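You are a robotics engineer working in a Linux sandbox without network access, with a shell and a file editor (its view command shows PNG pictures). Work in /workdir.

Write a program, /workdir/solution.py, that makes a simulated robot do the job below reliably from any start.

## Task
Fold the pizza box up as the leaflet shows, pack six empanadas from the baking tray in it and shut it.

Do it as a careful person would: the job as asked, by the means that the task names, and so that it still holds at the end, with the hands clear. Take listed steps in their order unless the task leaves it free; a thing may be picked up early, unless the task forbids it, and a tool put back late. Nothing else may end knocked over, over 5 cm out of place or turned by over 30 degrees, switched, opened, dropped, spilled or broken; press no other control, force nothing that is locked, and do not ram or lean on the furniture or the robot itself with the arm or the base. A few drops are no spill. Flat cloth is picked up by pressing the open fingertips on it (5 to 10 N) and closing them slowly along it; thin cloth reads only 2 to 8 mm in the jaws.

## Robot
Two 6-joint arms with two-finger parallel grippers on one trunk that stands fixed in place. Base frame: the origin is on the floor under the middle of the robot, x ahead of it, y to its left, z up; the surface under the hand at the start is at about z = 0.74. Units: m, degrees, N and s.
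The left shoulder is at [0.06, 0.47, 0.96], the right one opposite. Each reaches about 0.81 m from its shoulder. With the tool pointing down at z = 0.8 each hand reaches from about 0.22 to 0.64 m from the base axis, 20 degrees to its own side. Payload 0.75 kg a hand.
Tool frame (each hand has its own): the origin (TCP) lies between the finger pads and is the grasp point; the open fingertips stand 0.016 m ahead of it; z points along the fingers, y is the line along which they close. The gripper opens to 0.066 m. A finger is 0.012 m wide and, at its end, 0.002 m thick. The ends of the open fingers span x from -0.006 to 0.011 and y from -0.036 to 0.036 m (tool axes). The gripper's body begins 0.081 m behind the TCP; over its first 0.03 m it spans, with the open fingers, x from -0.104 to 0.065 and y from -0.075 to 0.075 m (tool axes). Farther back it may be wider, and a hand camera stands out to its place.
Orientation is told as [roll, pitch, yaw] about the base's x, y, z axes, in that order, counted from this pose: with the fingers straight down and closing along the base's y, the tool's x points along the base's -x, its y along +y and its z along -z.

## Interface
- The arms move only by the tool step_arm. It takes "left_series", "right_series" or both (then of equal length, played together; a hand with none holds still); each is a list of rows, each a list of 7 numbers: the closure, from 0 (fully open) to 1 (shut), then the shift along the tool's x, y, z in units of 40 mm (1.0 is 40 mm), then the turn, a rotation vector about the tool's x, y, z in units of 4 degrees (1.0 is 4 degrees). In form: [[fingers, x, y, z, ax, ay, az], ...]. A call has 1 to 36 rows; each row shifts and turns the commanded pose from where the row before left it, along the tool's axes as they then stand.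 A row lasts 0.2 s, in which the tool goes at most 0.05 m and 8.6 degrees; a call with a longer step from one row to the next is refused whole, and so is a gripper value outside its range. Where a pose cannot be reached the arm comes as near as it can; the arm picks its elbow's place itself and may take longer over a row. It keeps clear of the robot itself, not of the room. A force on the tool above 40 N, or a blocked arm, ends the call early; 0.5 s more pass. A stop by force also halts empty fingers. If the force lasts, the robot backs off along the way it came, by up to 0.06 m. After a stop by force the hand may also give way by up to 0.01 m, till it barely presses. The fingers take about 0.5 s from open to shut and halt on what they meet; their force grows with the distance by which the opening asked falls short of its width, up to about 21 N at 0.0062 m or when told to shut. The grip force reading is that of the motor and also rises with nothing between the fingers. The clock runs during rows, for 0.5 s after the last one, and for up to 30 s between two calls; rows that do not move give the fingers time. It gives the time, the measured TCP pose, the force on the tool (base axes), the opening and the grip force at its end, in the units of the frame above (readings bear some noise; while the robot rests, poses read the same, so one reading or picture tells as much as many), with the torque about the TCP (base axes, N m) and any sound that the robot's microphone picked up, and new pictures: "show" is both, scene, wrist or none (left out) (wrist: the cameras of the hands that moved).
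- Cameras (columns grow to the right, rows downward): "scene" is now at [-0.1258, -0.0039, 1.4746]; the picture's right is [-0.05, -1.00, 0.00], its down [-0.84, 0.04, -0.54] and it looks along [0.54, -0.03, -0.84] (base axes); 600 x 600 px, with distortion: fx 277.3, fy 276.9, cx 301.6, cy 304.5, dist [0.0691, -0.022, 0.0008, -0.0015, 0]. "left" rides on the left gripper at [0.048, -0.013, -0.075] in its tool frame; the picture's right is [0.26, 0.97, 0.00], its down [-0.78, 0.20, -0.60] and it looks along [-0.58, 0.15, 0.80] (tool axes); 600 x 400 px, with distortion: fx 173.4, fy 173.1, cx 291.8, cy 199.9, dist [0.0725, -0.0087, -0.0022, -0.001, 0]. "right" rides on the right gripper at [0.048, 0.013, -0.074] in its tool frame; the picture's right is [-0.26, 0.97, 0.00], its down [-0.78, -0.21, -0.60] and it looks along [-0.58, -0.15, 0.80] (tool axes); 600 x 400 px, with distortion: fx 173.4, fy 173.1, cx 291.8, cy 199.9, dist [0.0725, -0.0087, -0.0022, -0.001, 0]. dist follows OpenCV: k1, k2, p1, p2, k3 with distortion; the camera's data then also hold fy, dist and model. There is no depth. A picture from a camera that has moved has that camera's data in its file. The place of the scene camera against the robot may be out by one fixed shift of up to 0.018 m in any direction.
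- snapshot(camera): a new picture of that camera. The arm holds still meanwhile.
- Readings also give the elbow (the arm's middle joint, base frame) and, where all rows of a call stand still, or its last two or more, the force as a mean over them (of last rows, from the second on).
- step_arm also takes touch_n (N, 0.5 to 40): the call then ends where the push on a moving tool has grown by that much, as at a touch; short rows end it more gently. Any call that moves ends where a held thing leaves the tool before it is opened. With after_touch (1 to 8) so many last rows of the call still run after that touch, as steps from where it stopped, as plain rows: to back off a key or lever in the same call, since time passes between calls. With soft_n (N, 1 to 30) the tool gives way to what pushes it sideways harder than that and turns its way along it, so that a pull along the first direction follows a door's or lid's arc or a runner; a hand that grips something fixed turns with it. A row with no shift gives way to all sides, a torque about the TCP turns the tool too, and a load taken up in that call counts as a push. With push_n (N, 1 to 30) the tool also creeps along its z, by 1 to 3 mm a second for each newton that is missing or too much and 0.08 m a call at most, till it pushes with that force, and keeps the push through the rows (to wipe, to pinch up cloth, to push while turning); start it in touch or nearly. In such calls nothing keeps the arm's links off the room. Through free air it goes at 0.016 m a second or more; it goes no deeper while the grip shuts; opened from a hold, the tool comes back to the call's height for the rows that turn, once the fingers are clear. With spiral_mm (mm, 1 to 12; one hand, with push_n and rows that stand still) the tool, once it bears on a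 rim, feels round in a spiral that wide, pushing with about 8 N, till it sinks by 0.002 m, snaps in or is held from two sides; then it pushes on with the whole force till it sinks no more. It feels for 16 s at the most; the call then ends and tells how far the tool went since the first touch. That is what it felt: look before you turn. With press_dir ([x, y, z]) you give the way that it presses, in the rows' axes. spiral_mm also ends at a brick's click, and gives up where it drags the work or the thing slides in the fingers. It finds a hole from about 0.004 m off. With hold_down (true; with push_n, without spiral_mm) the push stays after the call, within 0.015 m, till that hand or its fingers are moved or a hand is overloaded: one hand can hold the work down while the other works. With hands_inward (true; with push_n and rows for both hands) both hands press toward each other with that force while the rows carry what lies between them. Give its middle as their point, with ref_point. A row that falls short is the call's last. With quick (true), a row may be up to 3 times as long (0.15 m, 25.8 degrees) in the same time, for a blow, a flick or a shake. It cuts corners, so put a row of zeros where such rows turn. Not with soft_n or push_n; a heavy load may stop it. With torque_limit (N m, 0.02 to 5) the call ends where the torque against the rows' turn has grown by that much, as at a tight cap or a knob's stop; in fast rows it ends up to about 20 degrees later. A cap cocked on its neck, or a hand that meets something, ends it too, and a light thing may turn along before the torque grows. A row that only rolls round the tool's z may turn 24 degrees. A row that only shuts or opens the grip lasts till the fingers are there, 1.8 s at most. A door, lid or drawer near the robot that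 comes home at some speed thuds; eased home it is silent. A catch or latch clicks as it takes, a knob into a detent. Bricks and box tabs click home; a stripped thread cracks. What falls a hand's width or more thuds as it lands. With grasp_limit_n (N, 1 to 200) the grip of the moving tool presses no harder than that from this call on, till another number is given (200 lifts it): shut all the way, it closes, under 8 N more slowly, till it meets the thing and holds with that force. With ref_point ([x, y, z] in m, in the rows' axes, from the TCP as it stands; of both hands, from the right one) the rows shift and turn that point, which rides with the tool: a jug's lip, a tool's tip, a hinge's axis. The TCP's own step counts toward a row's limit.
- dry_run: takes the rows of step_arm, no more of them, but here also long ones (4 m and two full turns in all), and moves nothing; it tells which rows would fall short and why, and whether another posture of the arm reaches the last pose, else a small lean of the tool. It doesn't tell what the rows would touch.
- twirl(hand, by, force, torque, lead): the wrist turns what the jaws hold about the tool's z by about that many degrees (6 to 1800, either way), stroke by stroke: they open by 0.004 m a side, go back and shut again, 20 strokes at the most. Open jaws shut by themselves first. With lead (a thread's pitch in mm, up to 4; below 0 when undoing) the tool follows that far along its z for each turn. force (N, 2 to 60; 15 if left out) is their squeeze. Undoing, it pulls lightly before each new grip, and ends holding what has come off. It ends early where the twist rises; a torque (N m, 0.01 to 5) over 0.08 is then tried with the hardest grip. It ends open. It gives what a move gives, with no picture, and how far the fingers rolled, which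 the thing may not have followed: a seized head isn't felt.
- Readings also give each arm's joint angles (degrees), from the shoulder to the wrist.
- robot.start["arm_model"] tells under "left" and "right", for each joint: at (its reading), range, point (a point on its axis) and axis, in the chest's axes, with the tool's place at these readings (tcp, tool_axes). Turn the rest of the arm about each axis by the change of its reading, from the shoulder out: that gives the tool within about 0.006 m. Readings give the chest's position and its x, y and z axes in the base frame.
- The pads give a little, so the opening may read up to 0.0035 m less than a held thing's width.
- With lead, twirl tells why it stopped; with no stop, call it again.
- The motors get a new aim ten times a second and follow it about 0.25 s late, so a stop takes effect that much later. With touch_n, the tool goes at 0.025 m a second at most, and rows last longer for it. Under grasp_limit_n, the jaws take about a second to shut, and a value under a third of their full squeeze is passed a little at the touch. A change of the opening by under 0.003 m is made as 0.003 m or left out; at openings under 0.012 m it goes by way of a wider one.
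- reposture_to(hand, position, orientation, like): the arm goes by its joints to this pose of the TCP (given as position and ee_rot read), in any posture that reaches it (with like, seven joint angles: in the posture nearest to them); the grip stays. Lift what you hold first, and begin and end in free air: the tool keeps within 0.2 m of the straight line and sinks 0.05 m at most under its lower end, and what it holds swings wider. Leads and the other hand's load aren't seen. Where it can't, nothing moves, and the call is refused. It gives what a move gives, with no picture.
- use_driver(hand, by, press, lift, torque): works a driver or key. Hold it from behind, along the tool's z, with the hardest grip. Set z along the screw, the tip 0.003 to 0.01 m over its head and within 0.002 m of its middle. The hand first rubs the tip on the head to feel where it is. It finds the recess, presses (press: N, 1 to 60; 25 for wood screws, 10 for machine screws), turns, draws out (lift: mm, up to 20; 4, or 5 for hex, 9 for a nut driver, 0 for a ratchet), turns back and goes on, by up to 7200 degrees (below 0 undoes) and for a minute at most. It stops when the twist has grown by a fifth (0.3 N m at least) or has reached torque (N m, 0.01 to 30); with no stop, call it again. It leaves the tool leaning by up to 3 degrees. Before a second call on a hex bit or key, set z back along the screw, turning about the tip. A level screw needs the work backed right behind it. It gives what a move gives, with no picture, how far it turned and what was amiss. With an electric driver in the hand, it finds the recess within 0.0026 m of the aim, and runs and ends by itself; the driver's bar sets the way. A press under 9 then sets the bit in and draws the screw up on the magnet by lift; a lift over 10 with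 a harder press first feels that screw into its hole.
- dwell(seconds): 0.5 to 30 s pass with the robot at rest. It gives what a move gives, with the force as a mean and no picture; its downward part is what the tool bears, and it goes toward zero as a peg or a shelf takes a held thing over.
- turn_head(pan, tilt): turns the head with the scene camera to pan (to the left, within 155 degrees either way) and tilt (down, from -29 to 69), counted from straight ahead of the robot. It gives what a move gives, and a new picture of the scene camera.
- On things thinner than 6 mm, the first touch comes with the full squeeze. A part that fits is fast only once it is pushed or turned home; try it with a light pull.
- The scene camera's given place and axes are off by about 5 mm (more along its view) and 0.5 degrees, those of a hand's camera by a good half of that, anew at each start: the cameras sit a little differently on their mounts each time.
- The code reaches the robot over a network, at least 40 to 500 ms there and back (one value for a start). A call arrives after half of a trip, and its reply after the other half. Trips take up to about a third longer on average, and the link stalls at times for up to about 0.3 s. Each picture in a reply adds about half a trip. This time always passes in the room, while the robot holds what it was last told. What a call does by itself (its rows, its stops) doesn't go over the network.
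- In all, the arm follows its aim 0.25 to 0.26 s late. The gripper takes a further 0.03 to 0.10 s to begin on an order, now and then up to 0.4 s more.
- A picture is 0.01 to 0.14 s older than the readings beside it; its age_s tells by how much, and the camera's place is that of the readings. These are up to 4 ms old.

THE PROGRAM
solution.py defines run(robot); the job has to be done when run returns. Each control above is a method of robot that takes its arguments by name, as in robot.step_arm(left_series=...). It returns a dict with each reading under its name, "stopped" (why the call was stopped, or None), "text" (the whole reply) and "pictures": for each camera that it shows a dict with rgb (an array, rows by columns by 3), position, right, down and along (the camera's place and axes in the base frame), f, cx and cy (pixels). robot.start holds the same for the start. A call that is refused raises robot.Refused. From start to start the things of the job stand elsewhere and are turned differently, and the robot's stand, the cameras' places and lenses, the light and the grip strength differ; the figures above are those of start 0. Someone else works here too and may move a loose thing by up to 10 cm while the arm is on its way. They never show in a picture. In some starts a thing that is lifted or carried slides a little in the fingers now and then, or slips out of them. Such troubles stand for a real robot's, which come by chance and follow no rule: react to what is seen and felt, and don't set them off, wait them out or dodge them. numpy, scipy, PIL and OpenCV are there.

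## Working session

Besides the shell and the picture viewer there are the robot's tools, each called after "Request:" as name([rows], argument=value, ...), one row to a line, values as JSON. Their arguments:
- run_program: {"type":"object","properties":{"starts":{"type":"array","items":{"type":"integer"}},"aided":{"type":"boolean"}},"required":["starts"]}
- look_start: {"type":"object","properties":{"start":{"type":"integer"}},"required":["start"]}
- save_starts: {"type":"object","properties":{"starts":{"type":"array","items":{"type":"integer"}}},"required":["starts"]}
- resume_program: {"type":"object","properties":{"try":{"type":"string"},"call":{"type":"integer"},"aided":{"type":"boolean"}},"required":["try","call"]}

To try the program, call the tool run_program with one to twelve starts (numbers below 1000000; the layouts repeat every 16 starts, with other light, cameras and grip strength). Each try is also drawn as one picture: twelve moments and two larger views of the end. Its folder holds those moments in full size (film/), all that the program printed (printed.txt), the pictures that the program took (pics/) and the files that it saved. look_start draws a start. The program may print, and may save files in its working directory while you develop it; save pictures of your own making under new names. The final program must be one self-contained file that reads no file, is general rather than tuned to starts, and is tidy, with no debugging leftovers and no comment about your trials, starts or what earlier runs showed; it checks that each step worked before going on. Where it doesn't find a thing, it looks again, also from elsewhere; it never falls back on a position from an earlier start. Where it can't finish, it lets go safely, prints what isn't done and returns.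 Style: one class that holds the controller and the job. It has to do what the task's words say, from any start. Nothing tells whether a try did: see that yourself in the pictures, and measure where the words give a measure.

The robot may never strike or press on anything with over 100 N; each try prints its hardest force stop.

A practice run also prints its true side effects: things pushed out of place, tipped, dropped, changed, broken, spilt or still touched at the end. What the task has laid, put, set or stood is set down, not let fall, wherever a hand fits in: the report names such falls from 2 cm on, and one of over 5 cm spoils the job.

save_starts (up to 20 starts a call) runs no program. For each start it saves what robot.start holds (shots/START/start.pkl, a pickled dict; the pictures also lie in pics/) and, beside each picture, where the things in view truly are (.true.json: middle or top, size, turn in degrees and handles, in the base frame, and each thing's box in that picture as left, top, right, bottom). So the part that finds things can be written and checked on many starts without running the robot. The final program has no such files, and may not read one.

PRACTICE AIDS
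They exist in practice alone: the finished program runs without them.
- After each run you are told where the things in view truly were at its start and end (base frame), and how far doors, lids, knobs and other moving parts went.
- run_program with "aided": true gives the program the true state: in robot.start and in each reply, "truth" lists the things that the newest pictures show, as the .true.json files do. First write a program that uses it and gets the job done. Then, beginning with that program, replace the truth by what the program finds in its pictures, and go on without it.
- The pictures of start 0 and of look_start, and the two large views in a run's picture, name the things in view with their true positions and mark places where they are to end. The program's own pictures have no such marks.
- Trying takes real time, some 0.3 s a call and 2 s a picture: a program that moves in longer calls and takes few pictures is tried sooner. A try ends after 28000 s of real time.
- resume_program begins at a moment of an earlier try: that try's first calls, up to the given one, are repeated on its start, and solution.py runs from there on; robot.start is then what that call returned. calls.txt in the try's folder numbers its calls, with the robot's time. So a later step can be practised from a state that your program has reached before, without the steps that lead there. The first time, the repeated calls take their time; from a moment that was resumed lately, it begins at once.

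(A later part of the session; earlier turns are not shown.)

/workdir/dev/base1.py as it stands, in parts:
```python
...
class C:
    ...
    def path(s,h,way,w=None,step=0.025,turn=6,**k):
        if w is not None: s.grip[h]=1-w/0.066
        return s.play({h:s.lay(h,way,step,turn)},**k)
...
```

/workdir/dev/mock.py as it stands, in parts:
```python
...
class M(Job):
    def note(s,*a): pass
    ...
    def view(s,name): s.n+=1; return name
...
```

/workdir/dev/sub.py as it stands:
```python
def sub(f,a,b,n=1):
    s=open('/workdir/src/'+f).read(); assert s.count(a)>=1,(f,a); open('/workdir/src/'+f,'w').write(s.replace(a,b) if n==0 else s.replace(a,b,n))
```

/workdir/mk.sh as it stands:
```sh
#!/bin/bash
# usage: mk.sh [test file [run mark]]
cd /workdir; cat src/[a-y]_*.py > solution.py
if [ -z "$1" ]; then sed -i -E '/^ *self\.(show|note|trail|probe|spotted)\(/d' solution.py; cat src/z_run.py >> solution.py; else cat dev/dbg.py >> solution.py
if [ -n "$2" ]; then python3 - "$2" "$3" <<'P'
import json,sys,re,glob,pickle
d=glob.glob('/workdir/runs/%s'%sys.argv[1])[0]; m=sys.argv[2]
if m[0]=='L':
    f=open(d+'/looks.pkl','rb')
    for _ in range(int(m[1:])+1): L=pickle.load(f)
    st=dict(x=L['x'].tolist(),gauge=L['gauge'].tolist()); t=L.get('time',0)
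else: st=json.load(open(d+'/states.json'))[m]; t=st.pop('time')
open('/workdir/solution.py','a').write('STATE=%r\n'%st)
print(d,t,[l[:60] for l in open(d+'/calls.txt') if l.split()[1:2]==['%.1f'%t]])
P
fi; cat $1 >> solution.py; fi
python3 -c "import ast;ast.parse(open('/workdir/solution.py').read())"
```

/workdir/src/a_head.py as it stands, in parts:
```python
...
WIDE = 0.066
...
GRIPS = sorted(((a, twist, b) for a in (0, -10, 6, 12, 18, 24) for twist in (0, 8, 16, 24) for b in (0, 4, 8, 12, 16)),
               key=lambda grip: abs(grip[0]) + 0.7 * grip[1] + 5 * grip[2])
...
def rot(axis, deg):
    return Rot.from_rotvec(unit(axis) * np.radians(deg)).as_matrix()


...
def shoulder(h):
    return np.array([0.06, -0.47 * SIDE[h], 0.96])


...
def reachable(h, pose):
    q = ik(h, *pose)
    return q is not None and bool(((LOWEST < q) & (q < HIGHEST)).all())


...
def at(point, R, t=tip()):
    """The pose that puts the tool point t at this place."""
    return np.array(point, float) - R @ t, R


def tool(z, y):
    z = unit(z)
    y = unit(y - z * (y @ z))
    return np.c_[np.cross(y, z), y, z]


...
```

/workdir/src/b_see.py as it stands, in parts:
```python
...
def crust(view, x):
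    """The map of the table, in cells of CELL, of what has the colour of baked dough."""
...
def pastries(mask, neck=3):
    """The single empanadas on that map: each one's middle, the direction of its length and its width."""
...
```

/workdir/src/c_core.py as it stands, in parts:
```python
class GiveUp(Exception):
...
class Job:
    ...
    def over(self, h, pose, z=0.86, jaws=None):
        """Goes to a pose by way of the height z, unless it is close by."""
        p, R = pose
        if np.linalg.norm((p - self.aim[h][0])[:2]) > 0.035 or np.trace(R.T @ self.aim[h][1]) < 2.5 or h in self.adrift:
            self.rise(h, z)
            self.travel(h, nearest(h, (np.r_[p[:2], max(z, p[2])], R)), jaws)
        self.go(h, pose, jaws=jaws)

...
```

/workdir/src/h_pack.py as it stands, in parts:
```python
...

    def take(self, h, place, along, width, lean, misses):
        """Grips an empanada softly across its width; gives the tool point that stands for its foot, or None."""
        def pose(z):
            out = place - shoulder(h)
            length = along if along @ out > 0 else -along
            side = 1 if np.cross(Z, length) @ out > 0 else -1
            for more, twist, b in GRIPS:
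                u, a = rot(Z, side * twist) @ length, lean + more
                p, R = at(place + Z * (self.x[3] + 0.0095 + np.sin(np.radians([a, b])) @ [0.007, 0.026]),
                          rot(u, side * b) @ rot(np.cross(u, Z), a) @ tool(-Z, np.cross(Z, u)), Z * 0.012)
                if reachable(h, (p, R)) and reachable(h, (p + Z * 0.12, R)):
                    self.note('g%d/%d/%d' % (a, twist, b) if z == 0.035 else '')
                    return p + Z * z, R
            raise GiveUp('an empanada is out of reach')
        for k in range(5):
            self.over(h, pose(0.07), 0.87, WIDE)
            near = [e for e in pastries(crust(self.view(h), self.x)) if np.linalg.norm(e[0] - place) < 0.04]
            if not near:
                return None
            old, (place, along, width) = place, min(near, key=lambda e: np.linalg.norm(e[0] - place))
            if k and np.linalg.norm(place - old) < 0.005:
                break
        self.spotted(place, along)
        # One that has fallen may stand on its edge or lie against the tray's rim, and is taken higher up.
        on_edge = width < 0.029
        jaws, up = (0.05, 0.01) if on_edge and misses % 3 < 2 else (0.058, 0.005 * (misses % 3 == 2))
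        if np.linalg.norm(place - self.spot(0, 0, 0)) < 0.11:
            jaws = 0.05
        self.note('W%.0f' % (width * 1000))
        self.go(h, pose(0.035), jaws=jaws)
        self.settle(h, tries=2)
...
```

```bash
cd /workdir && cat src/h_room.py src/i_job.py
```

```text
    # ---- making room
    def find(self, name):
        """Where the tray or the leaflet stands, seen with both hands out of the way."""
        for h in SIDE:
            self.park(h)
        return sight(self.view('scene'), self.x, name)

    def slide_tray(self, place, goal, force):
        """Draws the tray along under the shut fingers, set down where it is bare."""
        h, shift = 'left', np.r_[(goal - place)[:2], 0]
        bare = cv2.distanceTransform(1 - crust(self.view('scene'), self.x), cv2.DIST_L2, 5) * CELL
        offsets = [spin(2, place[2]) @ [a, b, 0] for a in np.arange(-0.06, 0.061, 0.005) for b in (-0.005, 0, 0.005)]
        P = max((np.r_[place[:2], TABLE + self.x[3] + 0.004] + d for d in offsets),
                key=lambda p: min(bare[tuple(((p[:2] - AREA[:, 0]) / CELL).astype(int))], 0.03)
                - 0.05 * np.linalg.norm(p[:2] - place[:2]))
        R = leaning(h, max(P, P + shift, key=lambda p: np.linalg.norm(p - shoulder(h))))
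        self.over(h, at(P - R[:, 2] * 0.05, R), 0.88, 0)
        self.settle(h, tries=2)
        self.go(h, at(P, R), load=(Z * 4, tip()), step=0.006)
        P = self.point(h, tip())
        self.go(h, at(P, R), load=(Z * force, tip()), rows=3)
        self.show('tray', h)
        self.go(h, at(P + shift, R), load=(Z * force - unit(shift) * 4, tip()), step=0.006)
        self.show('slid', h)
        P = self.point(h, tip())
        self.go(h, at(P, R), rows=3)
        self.go(h, at(P - R[:, 2] * 0.05, R), step=0.012)

    def slide_leaflet(self, place, goal, force):
        """Pinches the leaflet's sheet at its right edge and draws it along."""
        h, lag = 'right', -0.5 * (goal - place) @ spin(2, place[2]) @ X

        def pose(where, off, slope, twist):
            B = spin(2, where[2] + twist) @ SHEET
            z = B @ rot(X, -slope) @ Y
            edge = np.r_[where[:2], TABLE] + spin(2, where[2]) @ SHEET @ [-0.017, -0.195, 0.12]
            return edge - z * off, tool(z, B @ X)
        ways = [[pose(place, 0.1, a, twist), pose(place, 0, a, twist), pose(goal, 0, a, lag), pose(goal, 0.1, a, lag)]
                for twist in (0, -0.07, -0.14, -0.21) for a in (20, 10, 0)]
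        way = next((way for way in ways if all(reachable(h, p) for p in way)), None)
        if not way:
            raise GiveUp('the leaflet is out of reach')
        self.over(h, way[0], 0.9, WIDE)
        self.go(h, way[1], step=0.012)
        self.settle(h, tries=1)
        self.grip(h, 0, grasp_limit_n=2 * force)
        self.show('leaflet', h)
        held = self.width(h) > 0.001
        if held:
            self.go(h, way[2], step=0.008)
            self.settle(h, 0.003, 1)
        self.show('slid', h)
        self.grip(h, 0.05, grasp_limit_n=200)
        self.go(h, way[3 * held], step=0.012)

    def slide(self, name, goal):
        for force in (12, 14, 17, 20, 20):
            place = self.find(name)
            self.note('%s %s' % (name, place))
            if place is None:
                raise GiveUp(f'the {name} is not in sight')
            if np.linalg.norm((goal - place)[:2]) < 0.023 and (name == 'tray' or abs(goal[2] - place[2]) < 0.2):
                return
            (self.slide_tray if name == 'tray' else self.slide_leaflet)(place, goal, force)
        raise GiveUp(f'the {name} does not slide into place')

    def make_room(self):
        """Slides the leaflet back and the tray to the left if they stand where the blank has to lie."""
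        for name in ('leaflet', 'tray'):
            place = self.places[name] if name in self.places else self.find(name)
            if place is None:
                continue
            if name == 'leaflet':
                shift = spin(2, place[2]) @ X * max(0, *(-before(place, p) / SHEET[0, 0] for p in ROOM))
            else:
                shift = Y * next(d for d in np.arange(0, 1, 0.005) if not on_tray(place + Y * d, ROOM))
            if np.linalg.norm(shift) > 0.04:
                self.places[name] = place
                self.slide(name, place + shift)
        if abs(self.x[2]) > 0.35:
            self.look()
            self.bring(0.41, -0.15)
            self.survey()

    def put_back(self):
        """Pushes the shut box out of the tray's place, and slides back what was moved aside."""
        h, n = 'left', self.box()[1] @ Y
        pose = lambda y, z: at(self.spot(0, y, z), tool(-Z * 0.866 - n * 0.5, np.cross(n, Z)))
        for _ in range(3 * ('tray' in self.places)):
            front = np.array([self.spot(x, 0.125, 0) for x in np.linspace(-0.12, 0.12, 9)])
            way = next(d for d in np.arange(0, 1, 0.005) if not on_tray(self.places['tray'], front - n * d))
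            if not way:
                break
            self.hover(h, lambda: pose(0.135, 0.11), z=0.88)
            self.go(h, pose(0.135, 0.025))
            self.go(h, pose(0.095 - way, 0.025), step=0.006)
            self.go(h, pose(0.125 - way, 0.025), pose(0.135 - way, 0.11))
            self.x[:2] -= n[:2] * (way + 0.015)
            self.look(h)
        for name, place in reversed(self.places.items()):
            self.slide(name, place)
        for hand in SIDE:
            self.park(hand)

    # ---- the job
    def side_walls(self):
        self.crease(('side', -1), 0, 87, (0.412, -0.175))
        self.crease(('side', 1), 0, 87, (0.4, -0.175))

    def front_edge(self):
        self.crease('top', -0.02, 9, (0.37, -0.18))
        self.bring(0.378, -0.113)

    def front_ears(self):
        self.front_edge()
        for s in (1, -1):
            stood = self.x[ANGLE['side', s]]
            self.clamp('right', s)
            self.sweep('left', ('front ear', s), 88)
            self.release('right')
            self.x[ANGLE['side', s]] = stood

    def steady_front(self, guesses=()):
        self.park('left')
        if guesses:
            self.rise('right')
            self.look('right', guesses=guesses)
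        self.bring(0.375, -0.115)
        self.hold('right', -0.02, -0.015, 32)
        self.hover('left', lambda: at(self.front(-0.085, 0.095), self.hinge('front', 0)[4](-25)), guesses)

    def raise_front(self):
        for attempt in range(4):
            if attempt:
                self.park('left')
                self.x[[ANGLE['top'], ANGLE['inner']]] = 0
                self.front_edge()
            self.steady_front()
            self.scoop('left')
            self.look('left', guesses=self.expect('front', 39, 0, 54))
            if self.angle('front') > 20:
                return
        raise GiveUp('the front does not come up')

    def lock_front(self):
        names = 'front', 'top', 'inner'
        states = [dict(zip(names, s)) for s in [(90, 80, 100), (54, 55, 60), (54, 55, 44), (54, 55, 28), (54, 35, 10),
                                                (54, 20, 35), (54, 10, 5), (42, 55, 44), (42, 35, 10), (42, 5, 8)]]
        for attempt in range(4):
            if attempt or not self.load['right'][0].any():
                self.steady_front(states)
            if self.angle('front') < 80:
                self.clicks = 0
            if not self.stand('left', 'right'):
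                continue
            doubled = self.roll('left', 'right')
            self.park('right')
            self.x[[ANGLE[k] for k in names]] = np.radians(list(states[0 if doubled else 2].values()))
            self.look('left', guesses=states if doubled else states[1:])
            for k, x in enumerate((0, 0, 0.055, -0.055, 0)):
                if self.angle('front') > 80 and (k == 0 or self.clicks < 2):
                    if k:
                        self.coax('left', x)
                        self.look('left', guesses=states)
                    self.seat('left', x)
                    self.look('left', guesses=states)
            if self.angle('front') > 80 and self.clicks >= 2:
                for name in names + (('side', 1), ('side', -1), ('front ear', 1), ('front ear', -1)):
                    self.x[ANGLE[name]] = np.radians(90)
                return
        raise GiveUp('the front wall does not lock')

    def back_ears(self):
        self.bring(0.375, -0.115)
        self.hold('left', 0, 0.05, 30)
        for s in (1, -1):
            self.sweep('right', ('back ear', s), 90)
        self.park('left')

    def lid_flaps(self):
        self.crease(('wing', -1), -0.27, 88, (0.395, -0.05))
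        self.crease(('wing', 1), -0.25, 88, (0.385, -0.04))
        self.crease('flap', 0, 58, (0.365, -0.04))

    def back_wall(self):
        states = [dict(back=back, lid=lid)
                  for back, lid in ((30, 0), (20, 0), (15, 8), (8, 16), (0, 22), (9, 0), (0, 0))]
        for attempt in range(3):
            if attempt and self.angle('back') + self.angle('lid') < 8:
                self.x[[ANGLE['back'], ANGLE['lid']]] = 0
                self.back_ears()
                self.lid_flaps()
            if self.angle('back') + self.angle('lid') < 8:
                self.bring(0.355, -0.015)
                self.rise('right', 0.88)
                self.go('right', nearest('right', (self.aim['right'][0] - Y * 0.1, self.aim['right'][1])))
            self.hold('left', 0, -0.01, 30)
            self.hoist('right')
            self.rise('left')
            self.x[ANGLE['back']] *= 0.7
            self.look('right', guesses=states)
            if self.angle('back') > 9 and self.angle('back') + self.angle('lid') > 12:
                self.park('right')
                return
        raise GiveUp('the lid does not come up')

    def pack(self):
        h, missed = 'left', []
        misses = lambda e: sum(np.linalg.norm(e[0] - p) < 0.02 for p in missed)
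        for attempt in range(20):
            self.park(h)
            self.look()
            outside, astray, cover = self.stock(h, 'scene')
            self.note('stock %d/%d/%.1f' % (len(outside), len(astray), cover((0, 0), 0.1)))
            # One that has slipped into the box is taken up again and laid in its place.
            astray = [e for e in astray if missed and len(outside) < len(self.slots) and misses(e) < 2]
            if astray:
                outside = astray
            elif cover((0, 0), 0.1) > (4.5 if not self.slots else 5.3 if not outside else 5.9):
                return
            if not outside and self.slots:
                x, y = ((0, 0.2), (0.05, 0.32), (-0.03, 0.1))[attempt % 3]
                self.over(h, nearest(h, at(self.spot(x, y, 0.18), DOWN)))
                outside = self.stock(h, h)[0]
            if not outside or not self.slots:
                self.robot.turn_head(pan=(20, -15, 0)[attempt % 3], tilt=55)
                continue
            slot = min(self.slots, key=lambda s: max(cover(s[:2], (0.016, 0.028)), 0.15))
            # The nearest comes first, but for one so far off that it needs the lean of the first places.
            pick = min(outside, key=lambda e: np.linalg.norm((e[0] - shoulder(h))[:2]) % 0.595 + misses(e))
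            foot = self.take(h, *pick, slot[2], misses(pick))
            if foot is not None and self.put(h, foot, *slot):
                self.slots.remove(slot)
            else:
                missed.append(pick[0])
        raise GiveUp('not all six are in the box')

    def shut(self):
        names = 'back', 'lid', 'flap'
        states = [dict(zip(names, s)) for s in [(90, 90, 90), (88, 80, 80), (88, 68, 65), (90, 57, 60), (88, 48, 60),
                                                (75, 55, 60), (60, 48, 60), (50, 40, 60), (35, 25, 60), (18, 0, 60),
                                                (5, 20, 60)]]

        def inspect(*expected):
            self.x[[ANGLE[k] for k in names]] = np.radians(expected)
            self.hover('left', lambda: at(self.front(-0.06, 0.15), self.hinge('front', 0)[4](-25)), states, 0.9)
            return self.angle('back') + self.angle('lid')
        for _ in range(3):
            self.swing('right', 'left')
            if inspect(90, 57, 60) > 130 and self.angle('back') > 76:
                self.tuck('left', 'right')
            else:
                p, R = self.aim['right']
                self.go('right', (p - self.box()[1] @ Y * 0.22 + Z * 0.02, R), step=0.012)
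                self.park('right')
            done = any(inspect(*expected) > 174 and self.share > share
                       for expected, share in (((90, 90, 90), 0.62), ((52, 45, 60), 0.55)))
            self.park('left')
            if done:
                return
        raise GiveUp('the lid does not stay shut')

    def steps(self):
        return [('find the blank', self.survey), ('make room', self.make_room), ('fold the side walls up', self.side_walls),
                ('fold the front ears in', self.front_ears), ('fold the front wall up', self.raise_front),
                ('lock the inner wall', self.lock_front), ('fold the back ears in', self.back_ears),
                ('fold the wings and the flap up', self.lid_flaps), ('fold the back wall up', self.back_wall),
                ('pack the empanadas', self.pack), ('shut the lid', self.shut), ('put things back', self.put_back)]

    def let_go(self):
        """Sets down what is held and takes both hands clear."""
        for h in SIDE:
            try:
                if self.taken and self.taken[0] == h and self.width(h) > 0.015 > self.jaws[h]:
                    self.over(h, self.taken[1], 0.87)
                self.go(h, self.aim[h], rows=2)
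                self.grip(h, min(WIDE, self.width(h) + 0.014), grasp_limit_n=200)
                self.park(h)
            except (GiveUp, self.robot.Refused):
                self.reposture(h, np.array([0.33, -0.53 * SIDE[h], 1.0]), DOWN)
        self.taken = None
```

```bash
cd /workdir && cp -r src bak_099 && python3 - <<'P'
import sys
sys.path.insert(0,'dev')
from sub import sub
sub('h_pack.py','''    def take(self, h, place, along, width, lean, misses):
        """Grips an empanada softly across its width; gives the tool point that stands for its foot, or None."""
        def pose(z):
            out = place - shoulder(h)
            length = along if along @ out > 0 else -along
            side = 1 if np.cross(Z, length) @ out > 0 else -1
            for more, twist, b in GRIPS:
                u, a = rot(Z, side * twist) @ length, lean + more
                p, R = at(place + Z * (self.x[3] + 0.0095 + np.sin(np.radians([a, b])) @ [0.007, 0.026]),
                          rot(u, side * b) @ rot(np.cross(u, Z), a) @ tool(-Z, np.cross(Z, u)), Z * 0.012)
                if reachable(h, (p, R)) and reachable(h, (p + Z * 0.12, R)):
                    self.note('g%d/%d/%d' % (a, twist, b) if z == 0.035 else '')
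                    return p + Z * z, R
            raise GiveUp('an empanada is out of reach')
        for k in range(5):
            self.over(h, pose(0.07), 0.87, WIDE)
            near = [e for e in pastries(crust(self.view(h), self.x)) if np.linalg.norm(e[0] - place) < 0.04]
            if not near:
                return None
            old, (place, along, width) = place, min(near, key=lambda e: np.linalg.norm(e[0] - place))
            if k and np.linalg.norm(place - old) < 0.005:
                break
''','''    def grasp(self, h, place, along, lean):
        """The surest pose in reach for the fingers across an empanada, or None."""
        out = place - shoulder(h)
        length = along if along @ out > 0 else -along
        side = 1 if np.cross(Z, length) @ out > 0 else -1
        for more, twist, b in GRIPS:
            u, a = rot(Z, side * twist) @ length, lean + more
            p, R = at(place + Z * (self.x[3] + 0.0095 + np.sin(np.radians([a, b])) @ [0.007, 0.026]),
                      rot(u, side * b) @ rot(np.cross(u, Z), a) @ tool(-Z, np.cross(Z, u)), Z * 0.012)
            if reachable(h, (p, R)) and reachable(h, (p + Z * 0.12, R)):
                return p, R
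        return None

    def take(self, h, place, along, width, lean, misses):
        """Grips an empanada softly across its width; gives the tool point that stands for its foot, or None."""
        grasp = self.grasp(h, place, along, lean)
        pose = lambda z: (grasp[0] + Z * z, grasp[1])
        for k in range(5):
            if grasp is None:
                break
            self.over(h, pose(0.07), 0.87, WIDE)
            near = [e for e in pastries(crust(self.view(h), self.x)) if np.linalg.norm(e[0] - place) < 0.04]
            if not near:
                return None
            old, (place, along, width) = place, min(near, key=lambda e: np.linalg.norm(e[0] - place))
            grasp = self.grasp(h, place, along, lean)
            if k and np.linalg.norm(place - old) < 0.005:
                break
        if grasp is None:
            return None
''')
P
./mk.sh && awk 'length>120 {print FILENAME": "FNR": "$0}' src/*.py; cat src/b_see.py
```

```text
src/b_see.py: 73: ROOM = np.array([(x, y, TABLE) for x, y in ((0.3, 0.1), (0.36, 0.1), (0.42, 0.1), (0.48, 0.1), (0.52, 0.04), (0.57, -0.02),
src/d_look.py: 36:                 if not reachable(h, (p, R)) or min(before(leaflet, p), before(leaflet, p - R[:, 2] * 0.13) - 0.06) < 0.06:
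src/f_walls.py: 137:             self.note('%d,%d:w%.0f/F%.0f/z%.0f' % (dy, z, (self.width(h) - w) * 1000, self.force(h)[2], (self.point(h, tip(side, self.width(h))) - P)[2] * 1000))
src/i_job.py: 161:         return [('find the blank', self.survey), ('make room', self.make_room), ('fold the side walls up', self.side_walls),


# ---- the blank: each panel's parent and outline (mm, anticlockwise, its first edge the crease)
def blank():
    panels = {'base': (None, [(-106.5, -112), (106.5, -112), (106.5, 111.3), (-106.5, 111.3)]),
              'front': ('base', [(-107.5, 111.3), (107.5, 111.3), (107.5, 160), (-107.5, 160)]),
              'top': ('front', [(-106, 160), (106, 160), (106, 167), (-106, 167)]),
              'inner': ('top', [(-103, 167), (103, 167), (102, 214.8), (-102, 214.8)]),
              'back': ('base', [(106.5, -112), (-106.5, -112), (-106.5, -162.5), (106.5, -162.5)]),
              'lid': ('back', [(101, -162.5), (-101, -162.5), (-101, -372), (101, -372)]),
              'flap': ('lid', [(97, -372), (-97, -372), (-86, -414), (86, -414)])}
    paired = {'side': ('base', [(106.5, 108), (106.5, -109), (156, -109), (156, 108)]),
              'front ear': ('side', [(109.3, 108), (154, 108), (154, 147), (143.2, 168), (109.3, 168)]),
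              'back ear': ('side', [(154, -109), (109.8, -109), (109.8, -164.8), (143, -164.8), (154, -146)]),
              'wing': ('lid', [(101, -169), (101, -367), (143, -351), (143, -213), (135, -194), (122, -177.5),
                               (112, -171)])}
    for name, (parent, outline) in paired.items():
        for s in (1, -1):
            order = outline if s > 0 else outline[1::-1] + outline[:1:-1]
            panels[name, s] = ((parent, s) if parent in paired else parent), [(s * x, y) for x, y in order]
    return {k: (parent, np.c_[np.array(o) / 1000, np.zeros(len(o))]) for k, (parent, o) in panels.items()}


PANELS = blank()
NAMES = list(PANELS)
PARENT = np.array([NAMES.index(p) if p else 0 for p, _ in PANELS.values()])
CREASE = np.array([o[0] for _, o in PANELS.values()])
AXIS = np.array([unit(o[1] - o[0]) for _, o in PANELS.values()])
CROSS = np.cross(np.eye(3)[None], AXIS[:, None])


def outlines():
    """Points along the panels' edges, and each panel's edges as lines with the inside below zero."""
    points, lines = [], np.zeros((len(NAMES), 7, 3))
    for i, (_, outline) in enumerate(PANELS.values()):
        for j, (a, b) in enumerate(zip(outline, np.roll(outline, -1, 0))):
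            along, length = unit(b - a), np.linalg.norm(b - a)
            out = np.cross(along, Z)
            lines[i, j] = out[0], out[1], -out @ a
            shared = any(PARENT[k] == i and AXIS[k] @ along < -0.999 and abs((CREASE[k] - a) @ out) < 0.001
                         for k in range(1, len(NAMES)))
            if not shared and length > 0.01:
                points += [np.r_[i, j == 0, a + along * d, along, out] for d in np.arange(0.004, length - 0.003, 0.006)]
    points = np.array(points)
    points[(points[:, 3] > 0.2147) & (abs(abs(points[:, 2]) - 0.059) < 0.017), 3] += 0.0031
    return points[:, 0].astype(int), points[:, 1] > 0, points[:, 2:5], points[:, 5:8], points[:, 8:], lines


OWNER, FOLD, SPOT, ALONG, OUT, LINES = outlines()

# The estimate: the box (x, y, yaw, height), its creases, the joints' offsets, and for each camera
# its lasting error and that of one picture.
ANGLE = {name: 3 + i for i, name in enumerate(NAMES) if i}
OFFSET = {'left': slice(18, 24), 'right': slice(24, 30)}
MOUNT = {'left': slice(30, 36), 'right': slice(36, 42), 'scene': slice(42, 48)}
JITTER = {'left': slice(48, 54), 'right': slice(54, 60), 'scene': slice(60, 66)}
# Views of the flat blank: the hand's place on it, its lean outward and aside, and its yaw.
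VIEWS = {'right': [(-0.02, -0.14, 0.24, -20, 10, -20), (-0.1, -0.22, 0.24, -10, -20, 80), (0.02, -0.32, 0.1, 0, 40, 80),
                   (-0.04, -0.18, 0.1, 20, 40, 70), (0.06, -0.16, 0.1, -20, -40, 70), (-0.1, 0.02, 0.1, -20, -10, -20),
                   (0.04, -0.02, 0.1, 40, -40, -30), (-0.08, -0.14, 0.18, 40, -20, -90), (0.1, -0.2, 0.18, 30, 40, -90),
                   (-0.04, -0.32, 0.14, -20, 40, -30)],
         'left': [(0.02, 0.2, 0.24, 10, -20, -70), (-0.02, 0, 0.24, 40, -20, 80), (-0.1, 0.02, 0.14, 20, 40, 80),
                  (0, 0.12, 0.08, 20, -40, 90), (-0.08, 0.22, 0.08, -10, -30, 50), (-0.08, 0.22, 0.14, 40, -30, 30),
                  (-0.1, 0.12, 0.14, 10, 40, -20), (0.04, 0.18, 0.1, 10, -30, -90), (-0.04, 0.2, 0.1, -20, -30, -50),
                  (0.04, 0.24, 0.08, 40, -40, -40)]}
AREA, CELL = np.array([[0.05, 0.85], [-0.75, 0.65]]), 0.002
# What may be in the way: the tray's rim and the lower part of the leaflet's leaning sheet, and where to look for them.
SHEET, CORNERS = rot(Y, 35), np.array([(1, 1, 1), (-1, 1, 1), (-1, -1, 1), (1, -1, 1)])
THINGS = {'tray': (CORNERS * [0.135, 0.085, 0.01], np.array([0.45, 0.27]), np.arange(0, 180, 5)),
          'leaflet': ((CORNERS[:, ::-1] * [0, 0.21, 0.05] + Z * 0.05) @ SHEET.T, np.array([0.6, -0.25]),
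                      np.arange(-70, 71, 5))}
# The farthest places that the blank comes to while it is folded.
ROOM = np.array([(x, y, TABLE) for x, y in ((0.3, 0.1), (0.36, 0.1), (0.42, 0.1), (0.48, 0.1), (0.52, 0.04), (0.57, -0.02),
                                            (0.57, -0.54), (0.51, -0.6))])


def placed(x):
    """Each panel's turn and shift from the flat blank to the base frame."""
    a = x[3:18, None, None]
    turns = np.eye(3) + np.sin(a) * CROSS + (1 - np.cos(a)) * CROSS @ CROSS
    R, t = [spin(2, x[2])], [np.array([x[0], x[1], TABLE + CARD / 2 + x[3]])]
    for H, c, k in zip(turns[1:], CREASE[1:], PARENT[1:]):
        t.append(t[k] + R[k] @ (c - H @ c))
        R.append(R[k] @ H)
    return np.array(R), np.array(t)


def prepare(name, picture, pose=None, cast=0.0):
    """A picture with its camera's data (against the tool, if on a hand) and the layers in which edges are sought."""
    rgb = (picture['rgb'] * np.exp([-cast / 2, 0, cast / 2])).astype(np.float32)
    p, R = np.array(picture['position']), np.array([picture[k] for k in ('right', 'down', 'along')]).T
    if pose:
        p, R = pose[1].T @ (p - pose[0]), pose[1].T @ R
    grey = cv2.GaussianBlur(rgb.mean(2), (0, 0), 0.7)
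    r, g, b = np.log(cv2.GaussianBlur(rgb, (0, 0), 1.0) + 4).transpose(2, 0, 1)
    hidden = r - b < np.interp(grey, [30, 60, 90, 150, 170], [0.9, 0.45, 0.22, 0.1, -1])
    hidden = cv2.dilate(hidden.astype(np.uint8), np.ones((3, 3)))
    hidden = cv2.morphologyEx(hidden, cv2.MORPH_OPEN, np.ones((7, 7)))
    return dict(picture, name=name, p=p, R=R, q=ik(name, *pose) if pose else None, warm=r - b,
                layers=np.dstack([np.log(grey + 8), g - (r + b) / 2, 1 - hidden]).astype(np.float32))


def camera(view, x):
    error = x[MOUNT[view['name']]] + x[JITTER[view['name']]]
    p, R = view['p'] + error[:3], cv2.Rodrigues(error[3:])[0] @ view['R']
    if view['q'] is None:
        return p, R
    P, T = fk(view['name'], view['q'] + x[OFFSET[view['name']]])
    return P + T @ p, T @ R


def project(view, x, points):
    p, R = camera(view, x)
    c = (points - p) @ R
    u, v = c[:, :2].T / np.maximum(c[:, 2], 1e-3)
    k1, k2, p1, p2 = view['dist'][:4]
    r = np.minimum(u * u + v * v, 5)
    g = 1 + k1 * r + k2 * r * r
    return np.c_[view['f'] * (u * g + 2 * p1 * u * v + p2 * (r + 2 * u * u)) + view['cx'],
                 view['fy'] * (v * g + p1 * (r + 2 * v * v) + 2 * p2 * u * v) + view['cy']]


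def trace(view, x, reach=4):
    """The edges that a view should show, and how much like an edge the picture is across each (half pixels)."""
    R, t = placed(x)
    eye, own = camera(view, x)[0], R[OWNER]
    sight = eye - np.einsum('nij,nj->ni', own, SPOT) - t[OWNER]
    local = np.einsum('nji,nj->ni', own, sight)
    face, other = local[:, 2], np.einsum('ni,ni->n', R[PARENT[OWNER], :, 2], sight)
    bent = x[3 + OWNER]
    inside = (face > 0) & (other > 0)
    across = np.where(inside, np.tan(np.minimum(bent, 2) / 2), -np.sin(bent / 2)) * FOLD
    up = np.where(FOLD, np.where(inside, 1, -np.cos(bent / 2)), -np.sign(face * (local * OUT).sum(1)))
    spots = SPOT + CARD / 2 * (up[:, None] * Z - across[:, None] * OUT)
    points = np.einsum('nij,nj->ni', own, spots) + t[OWNER]
    start, way = np.einsum('kji,kj->ki', R, eye - t), np.einsum('kji,nj->nki', R, points - eye)
    depth = -start[:, 2] / np.where(way[..., 2] == 0, 1e-9, way[..., 2])
    hit = start + way * depth[..., None] + Z
    hit = (np.einsum('nki,kei->nke', hit, LINES) <= 0).all(2) & (depth > 0) & (OWNER[:, None] != np.arange(len(R)))
    alone = ~(hit & (depth > 1)).any(1) & ~(FOLD & (face * other > 0))
    spots[:, 2] = np.where(FOLD | alone | (own[:, 2, 2] > 0.99), spots[:, 2], np.sign(face) * CARD / 2)
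    points = np.einsum('nij,nj->ni', own, spots) + t[OWNER]
    uv = project(view, x, points)
    along = project(view, x, points + np.einsum('nij,nj->ni', own, ALONG) * 1e-4) - uv
    length = np.linalg.norm(along, axis=1, keepdims=True) + 1e-12
    along /= length
    normal = along[:, ::-1] * [1, -1] * -np.sign(face)[:, None]
    keep = (~(hit & (depth < 1)).any(1) & (~FOLD | (bent > 0.5)) & (length[:, 0] > 0.008)
            & (abs(uv * 2 / view['rgb'].shape[1::-1] - 1) < 1 + reach / 300).all(1))
    if keep.sum() == 0:
        return None
    uv, along, normal, alone = uv[keep], along[keep], normal[keep], alone[keep, None]
    grid = uv[:, None] + normal[:, None] * np.arange(-reach - 2, reach + 2.1, 0.5)[:, None]
    grey, hue, clear = (sum(cv2.remap(view['layers'], (grid + k * along[:, None]).astype(np.float32), None,
                                      cv2.INTER_LINEAR) for k in (-1.5, 0, 1.5)) / 3).transpose(2, 0, 1)
    step, tint = abs(grey[:, 2:-6] - grey[:, 6:-2]), hue[:, :-8] - hue[:, 8:]
    clear = np.minimum(clear[:, :-8], clear[:, 8:]) > 0.99
    strength = np.where(alone, np.maximum(0.6 * step / 0.15 + 0.6 * tint / 0.06, 0), step / 0.15)
    faint = (FOLD & inside)[keep]
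    strength[faint] = np.hypot(strength[faint], 0.4)
    return dict(view=view, owner=OWNER[keep], spots=spots[keep], uv=uv, normal=normal, clear=clear,
                strength=strength * clear, weight=np.minimum(length[keep, 0] * 15, 1) * np.where(faint, 0.6, 1))


def shifted(edges, x):
    """How far (pixels) the traced edges lie across themselves under another estimate."""
    R, t = placed(x)
    points = np.einsum('nij,nj->ni', R[edges['owner']], edges['spots']) + t[edges['owner']]
    return ((project(edges['view'], x, points) - edges['uv']) * edges['normal']).sum(1)


def linear(views, x, root, reach):
    """Edge strengths of all views, with the edges' shift for each of the directions in root."""
    traced = [e for e in (trace(v, x, reach) for v in views) if e]
    J = np.array([np.concatenate([shifted(e, x + d * 1e-4) for e in traced]) / 1e-4 for d in root.T]).T
    return J, *(np.concatenate([e[k] for e in traced]) for k in ('strength', 'clear', 'weight'))


def likeness(strength, clear, blur):
    table = np.where(clear, np.tanh(strength), 0.3).astype(np.float32)
    return cv2.GaussianBlur(cv2.dilate(table, np.ones((1, 2 * int(blur) + 1))), (0, 1), 2 * blur)


def search(views, x, root, z, reach, wide):
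    """The best guess near x + root z, by rounds of random draws."""
    J, strength, clear, weight = linear(views, x + root @ z, root, reach)
    _, size, ways = np.linalg.svd(J, full_matrices=False)
    ways = ways[size > 0.4 * np.sqrt(len(J))]
    if not len(ways):
        return z
    A, rng = (J @ ways.T).astype(np.float32), np.random.default_rng(0)
    mean, cov, rows = np.zeros(len(ways)), np.eye(len(ways)) * wide ** 2, np.arange(len(J))
    for blur in np.geomspace(max(reach / 8, 1), 0.6, 6):
        table = likeness(strength, clear, blur)
        draws = rng.multivariate_normal(mean, cov, 1200)
        draws[0] = mean
        k = np.clip((draws.astype(np.float32) @ A.T + reach) * 2 + 0.5, 0, 4 * reach).astype(int)
        score = table[rows, k] @ weight - 1.0 * ((z + draws @ ways) ** 2).sum(1)
        best = draws[np.argsort(-score)[:30]]
        mean, cov = best[:5].mean(0), np.atleast_2d(np.cov(best.T)) + 0.05 * cov
    return z + mean @ ways


def refine(views, x, root, z):
    """Least squares onto the nearest edges; gives the step, its covariance and the share of edges found."""
    for reach, scale in ((4, 1.5), (3, 0.8), (2, 0.5)):
        J, strength, clear, weight = linear(views, x + root @ z, root, reach)
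        k = np.arange(-reach, reach + 0.1, 0.5)
        j = np.argmax((strength * np.exp(-0.5 * (k / reach) ** 2))[:, 1:-1], 1) + 1
        a, b, c = (strength[np.arange(len(j)), j + d] for d in (-1, 0, 1))
        gap = k[j] + 0.25 * np.clip((a - c) / np.minimum(a - 2 * b + c, -1e-6), -2, 2)
        found = (b > 0.45) & (b >= np.maximum(a, c)) & (np.minimum(a, c) > 0)
        step = np.zeros(len(z))
        for _ in range(4):
            w = weight * found * np.tanh(b) / (scale ** 2 + (gap - J @ step) ** 2) / 4
            info = J.T @ (J * w[:, None]) + np.eye(len(z))
            step = np.linalg.solve(info, J.T @ (w * gap) - z)
        z = z + step
    seen = weight * clear[:, 2 * reach]
    return z, np.linalg.inv(info), seen @ (found & (abs(gap - J @ step) < 1.2)) / (seen.sum() + 10)


def agreement(views, x):
    traced = [e for e in (trace(v, x, 1) for v in views) if e]
    return sum((e['weight'] * e['clear'][:, 2]) @ (np.tanh(e['strength'].max(1)) - 0.5) for e in traced)


def match(views, x, cov, guesses=()):
    """Fits the estimate to the pictures, trying each guess at some creases' angles (degrees by name).

    Gives it with its covariance and the share of the edges that were found."""
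    x, cov = x.copy(), cov.copy()
    for view in views:
        cov[JITTER[view['name']], JITTER[view['name']]] = np.diag([0.0007] * 3 + [0.003] * 3) ** 2
    for name in {name for guess in guesses for name in guess}:
        cov[ANGLE[name], ANGLE[name]] = 0.07 ** 2
    size, ways = np.linalg.eigh(cov)
    root = ways[:, size > 1e-12] * np.sqrt(size[size > 1e-12])
    if not any(trace(view, x) for view in views):
        return x, cov, 0
    z, tried = search(views, x, root, search(views, x, root, np.zeros(root.shape[1]), 36, 1), 12, 0.3), []
    for guess in guesses:
        k, y = [ANGLE[name] for name in guess], x.copy()
        y[k] = np.radians(list(guess.values())) - root[k] @ z
        w = refine(views, y, root, search(views, y, root, z, 12, 0.6))[0]
        tried.append((agreement(views, y + root @ w) - 6 * abs(y[k] + root[k] @ w - x[k]).mean(), y, w))
    if tried:
        _, x, z = max(tried, key=lambda t: t[0])
    z, known, share = refine(views, x, root, z)
    x, cov = x + root @ z, root @ known @ root.T
    x[48:], cov[48:], cov[:, 48:] = 0, 0, 0
    return x, cov, share


def from_above(view, x, image, z, cell):
    """The picture as laid on a level plane; rows run along the base's x, columns along its y."""
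    u, v = np.meshgrid(np.arange(*AREA[0], cell), np.arange(*AREA[1], cell), indexing='ij')
    uv = project(view, x, np.c_[u.ravel(), v.ravel(), np.full(u.size, z)])
    return cv2.remap(image, uv.reshape(*u.shape, 2).astype(np.float32), None, cv2.INTER_LINEAR)


def colour_cast(view, x):
    """How much warmer than they are a camera shows the card and the wood around the box."""
    layers = np.dstack([view['warm'], view['rgb'].mean(2)]).astype(np.float32)
    i, j = ((x[:2] - AREA[:, 0]) / 0.01).astype(int)
    near = from_above(view, x, layers, TABLE, 0.01)[max(0, i - 10):i + 10, max(0, j - 30):j + 15]
    warm, grey = near.transpose(2, 0, 1)
    return np.median(warm[grey >= 0.7 * np.percentile(grey, 90)]) - 0.4


def covering(eye, fit, faces, near, yaws, reach=1.0):
    """The place and turn at which a thing's faces, seen from the eye, best cover a map of 5 mm cells; and how well."""
    cells, found = np.indices(fit.shape).transpose(1, 2, 0) * 0.005 + AREA[:, 0], []
    within = np.linalg.norm(cells - near, axis=2) < reach
    for yaw in yaws:
        shape = np.zeros((201, 201), np.float32)
        for face in faces:
            corners = face @ spin(2, yaw).T + np.r_[near, TABLE] - eye
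            corners = (eye + corners * (TABLE - eye[2]) / corners[:, 2:])[:, :2] - near
            cv2.fillConvexPoly(shape, np.round(corners[:, ::-1] / 0.005 + 100).astype(np.int32), 1)
        shape -= cv2.GaussianBlur(shape, (0, 0), 5)
        score = cv2.filter2D(fit.astype(np.float32), -1, shape, borderType=cv2.BORDER_CONSTANT)[within]
        found.append((score.max() / abs(shape).sum(), *cells[within][score.argmax()], yaw))
    return np.array(max(found)[1:]), max(found)[0]


def locate(view, x, yaws):
    """Where on the table the box's shape, as now folded, best covers what looks like card."""
    layers = np.dstack([view['layers'], view['warm']])
    grey, hue, clear, warm = from_above(view, x, layers, TABLE, 0.005).transpose(2, 0, 1)
    brown = (clear > 0.9) & (warm > 0.2)
    card = np.clip((grey - np.median(grey[brown])) / 0.4, -0.5, 0.5)
    card += np.clip((hue - np.median(hue[brown])) / 0.08, -1, 1)
    faces = [outline @ R.T + t - Z * TABLE
             for (_, outline), R, t in zip(PANELS.values(), *placed(np.r_[0, 0, 0, x[3:]]))]
    return np.r_[covering(camera(view, x)[0], card * brown, faces, x[:2], yaws)[0], x[3:]]


def sight(view, x, name):
    """Where the tray or the leaflet stands (x, y, turn), as something pale on the wood; None if it does not show."""
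    layers, (face, near, turns) = np.dstack([view['layers'][..., 0], view['warm']]), THINGS[name]
    grey, warm = from_above(view, x, layers, TABLE, 0.005).transpose(2, 0, 1)
    wood, eye = (warm > 0.25) & (grey > 4), camera(view, x)[0]
    if name == 'leaflet':
        pale = ((warm < 0.25) & (grey > np.median(grey[wood]) + 0.25)).astype(np.uint8)
        pale = cv2.morphologyEx(pale, cv2.MORPH_CLOSE, cv2.getStructuringElement(cv2.MORPH_ELLIPSE, (19, 19)))
    else:
        pale = (warm < 0.25) & (grey > np.median(grey[wood]) - 0.3) | (warm > np.median(warm[wood]) + 0.2)
    fit = np.where(pale, 1, -1)
    fit[:40] = 0
    place = covering(eye, fit, [face], near, np.radians(turns), 0.38)[0]
    place, score = covering(eye, fit, [face], place[:2], place[2] + np.radians(np.arange(-6, 7)), 0.05)
    return place if score > 0.2 else None


def before(leaflet, p):
    """How far a point lies in front of the leaflet's sheet; 1 m if it is well beside it."""
    if leaflet is None:
        return 1
    depth, along, _ = (p - np.r_[leaflet[:2], TABLE]) @ spin(2, leaflet[2]) @ SHEET
    return -depth if abs(along) < 0.3 else 1


def on_tray(tray, points):
    return (abs((points - tray) @ spin(2, tray[2]))[:, :2] < [0.137, 0.087]).all(1).any()


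def crust(view, x):
    """The map of the table, in cells of CELL, of what has the colour of baked dough."""
    layers = np.dstack([view['warm'], view['rgb'][..., 0]]).astype(np.float32)
    warm, red = from_above(view, x, layers, TABLE + 0.015, CELL).transpose(2, 0, 1)
    wood = (warm > 0.2) & (red > 70)
    if wood.any():
        wood = (warm > min(0.55, np.median(warm[wood])) + 0.21) & (red > 0.72 * np.median(red[wood]))
    mask = wood.astype(np.uint8)
    gleams = [c for c in cv2.findContours(mask, cv2.RETR_LIST, cv2.CHAIN_APPROX_NONE)[0]
              if cv2.contourArea(c) * CELL ** 2 < 0.0008]
    for outline in gleams:
        cv2.drawContours(mask, [outline], 0, 1, -1)
    return cv2.morphologyEx(mask, cv2.MORPH_OPEN, np.ones((4, 4)))


def pastries(mask, neck=3):
    """The single empanadas on that map: each one's middle, the direction of its length and its width."""
    found = []
    for outline in cv2.findContours(mask, cv2.RETR_EXTERNAL, cv2.CHAIN_APPROX_NONE)[0]:
        points = outline[:, 0, ::-1] * CELL + AREA[:, 0]
        m = cv2.moments(cv2.convexHull(outline))
        way = spin(2, 0.5 * np.arctan2(2 * m['mu11'], m['mu02'] - m['mu20']))[:2, :2]
        low, high = (points @ way).min(0), (points @ way).max(0)
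        if (abs(high - low - [0.06, 0.034]) < [0.022, 0.017]).all() and m['m00'] * CELL ** 2 > 0.0006:
            found.append((np.r_[way @ (low + high) / 2, TABLE], np.r_[way[:, 0], 0], high[1] - low[1]))
        elif neck < 9 and 0.0018 < cv2.contourArea(outline) * CELL ** 2 < 0.013:
            blob = cv2.drawContours(np.zeros_like(mask), [outline], 0, 1, -1)
            cores = cv2.distanceTransform(blob, cv2.DIST_L2, 5) > neck
            owner = cv2.distanceTransformWithLabels((~cores).astype(np.uint8), cv2.DIST_L2, 5)[1]
            for k in np.unique(owner):
                found += pastries(blob * (owner == k), neck + 1)
    return found
```

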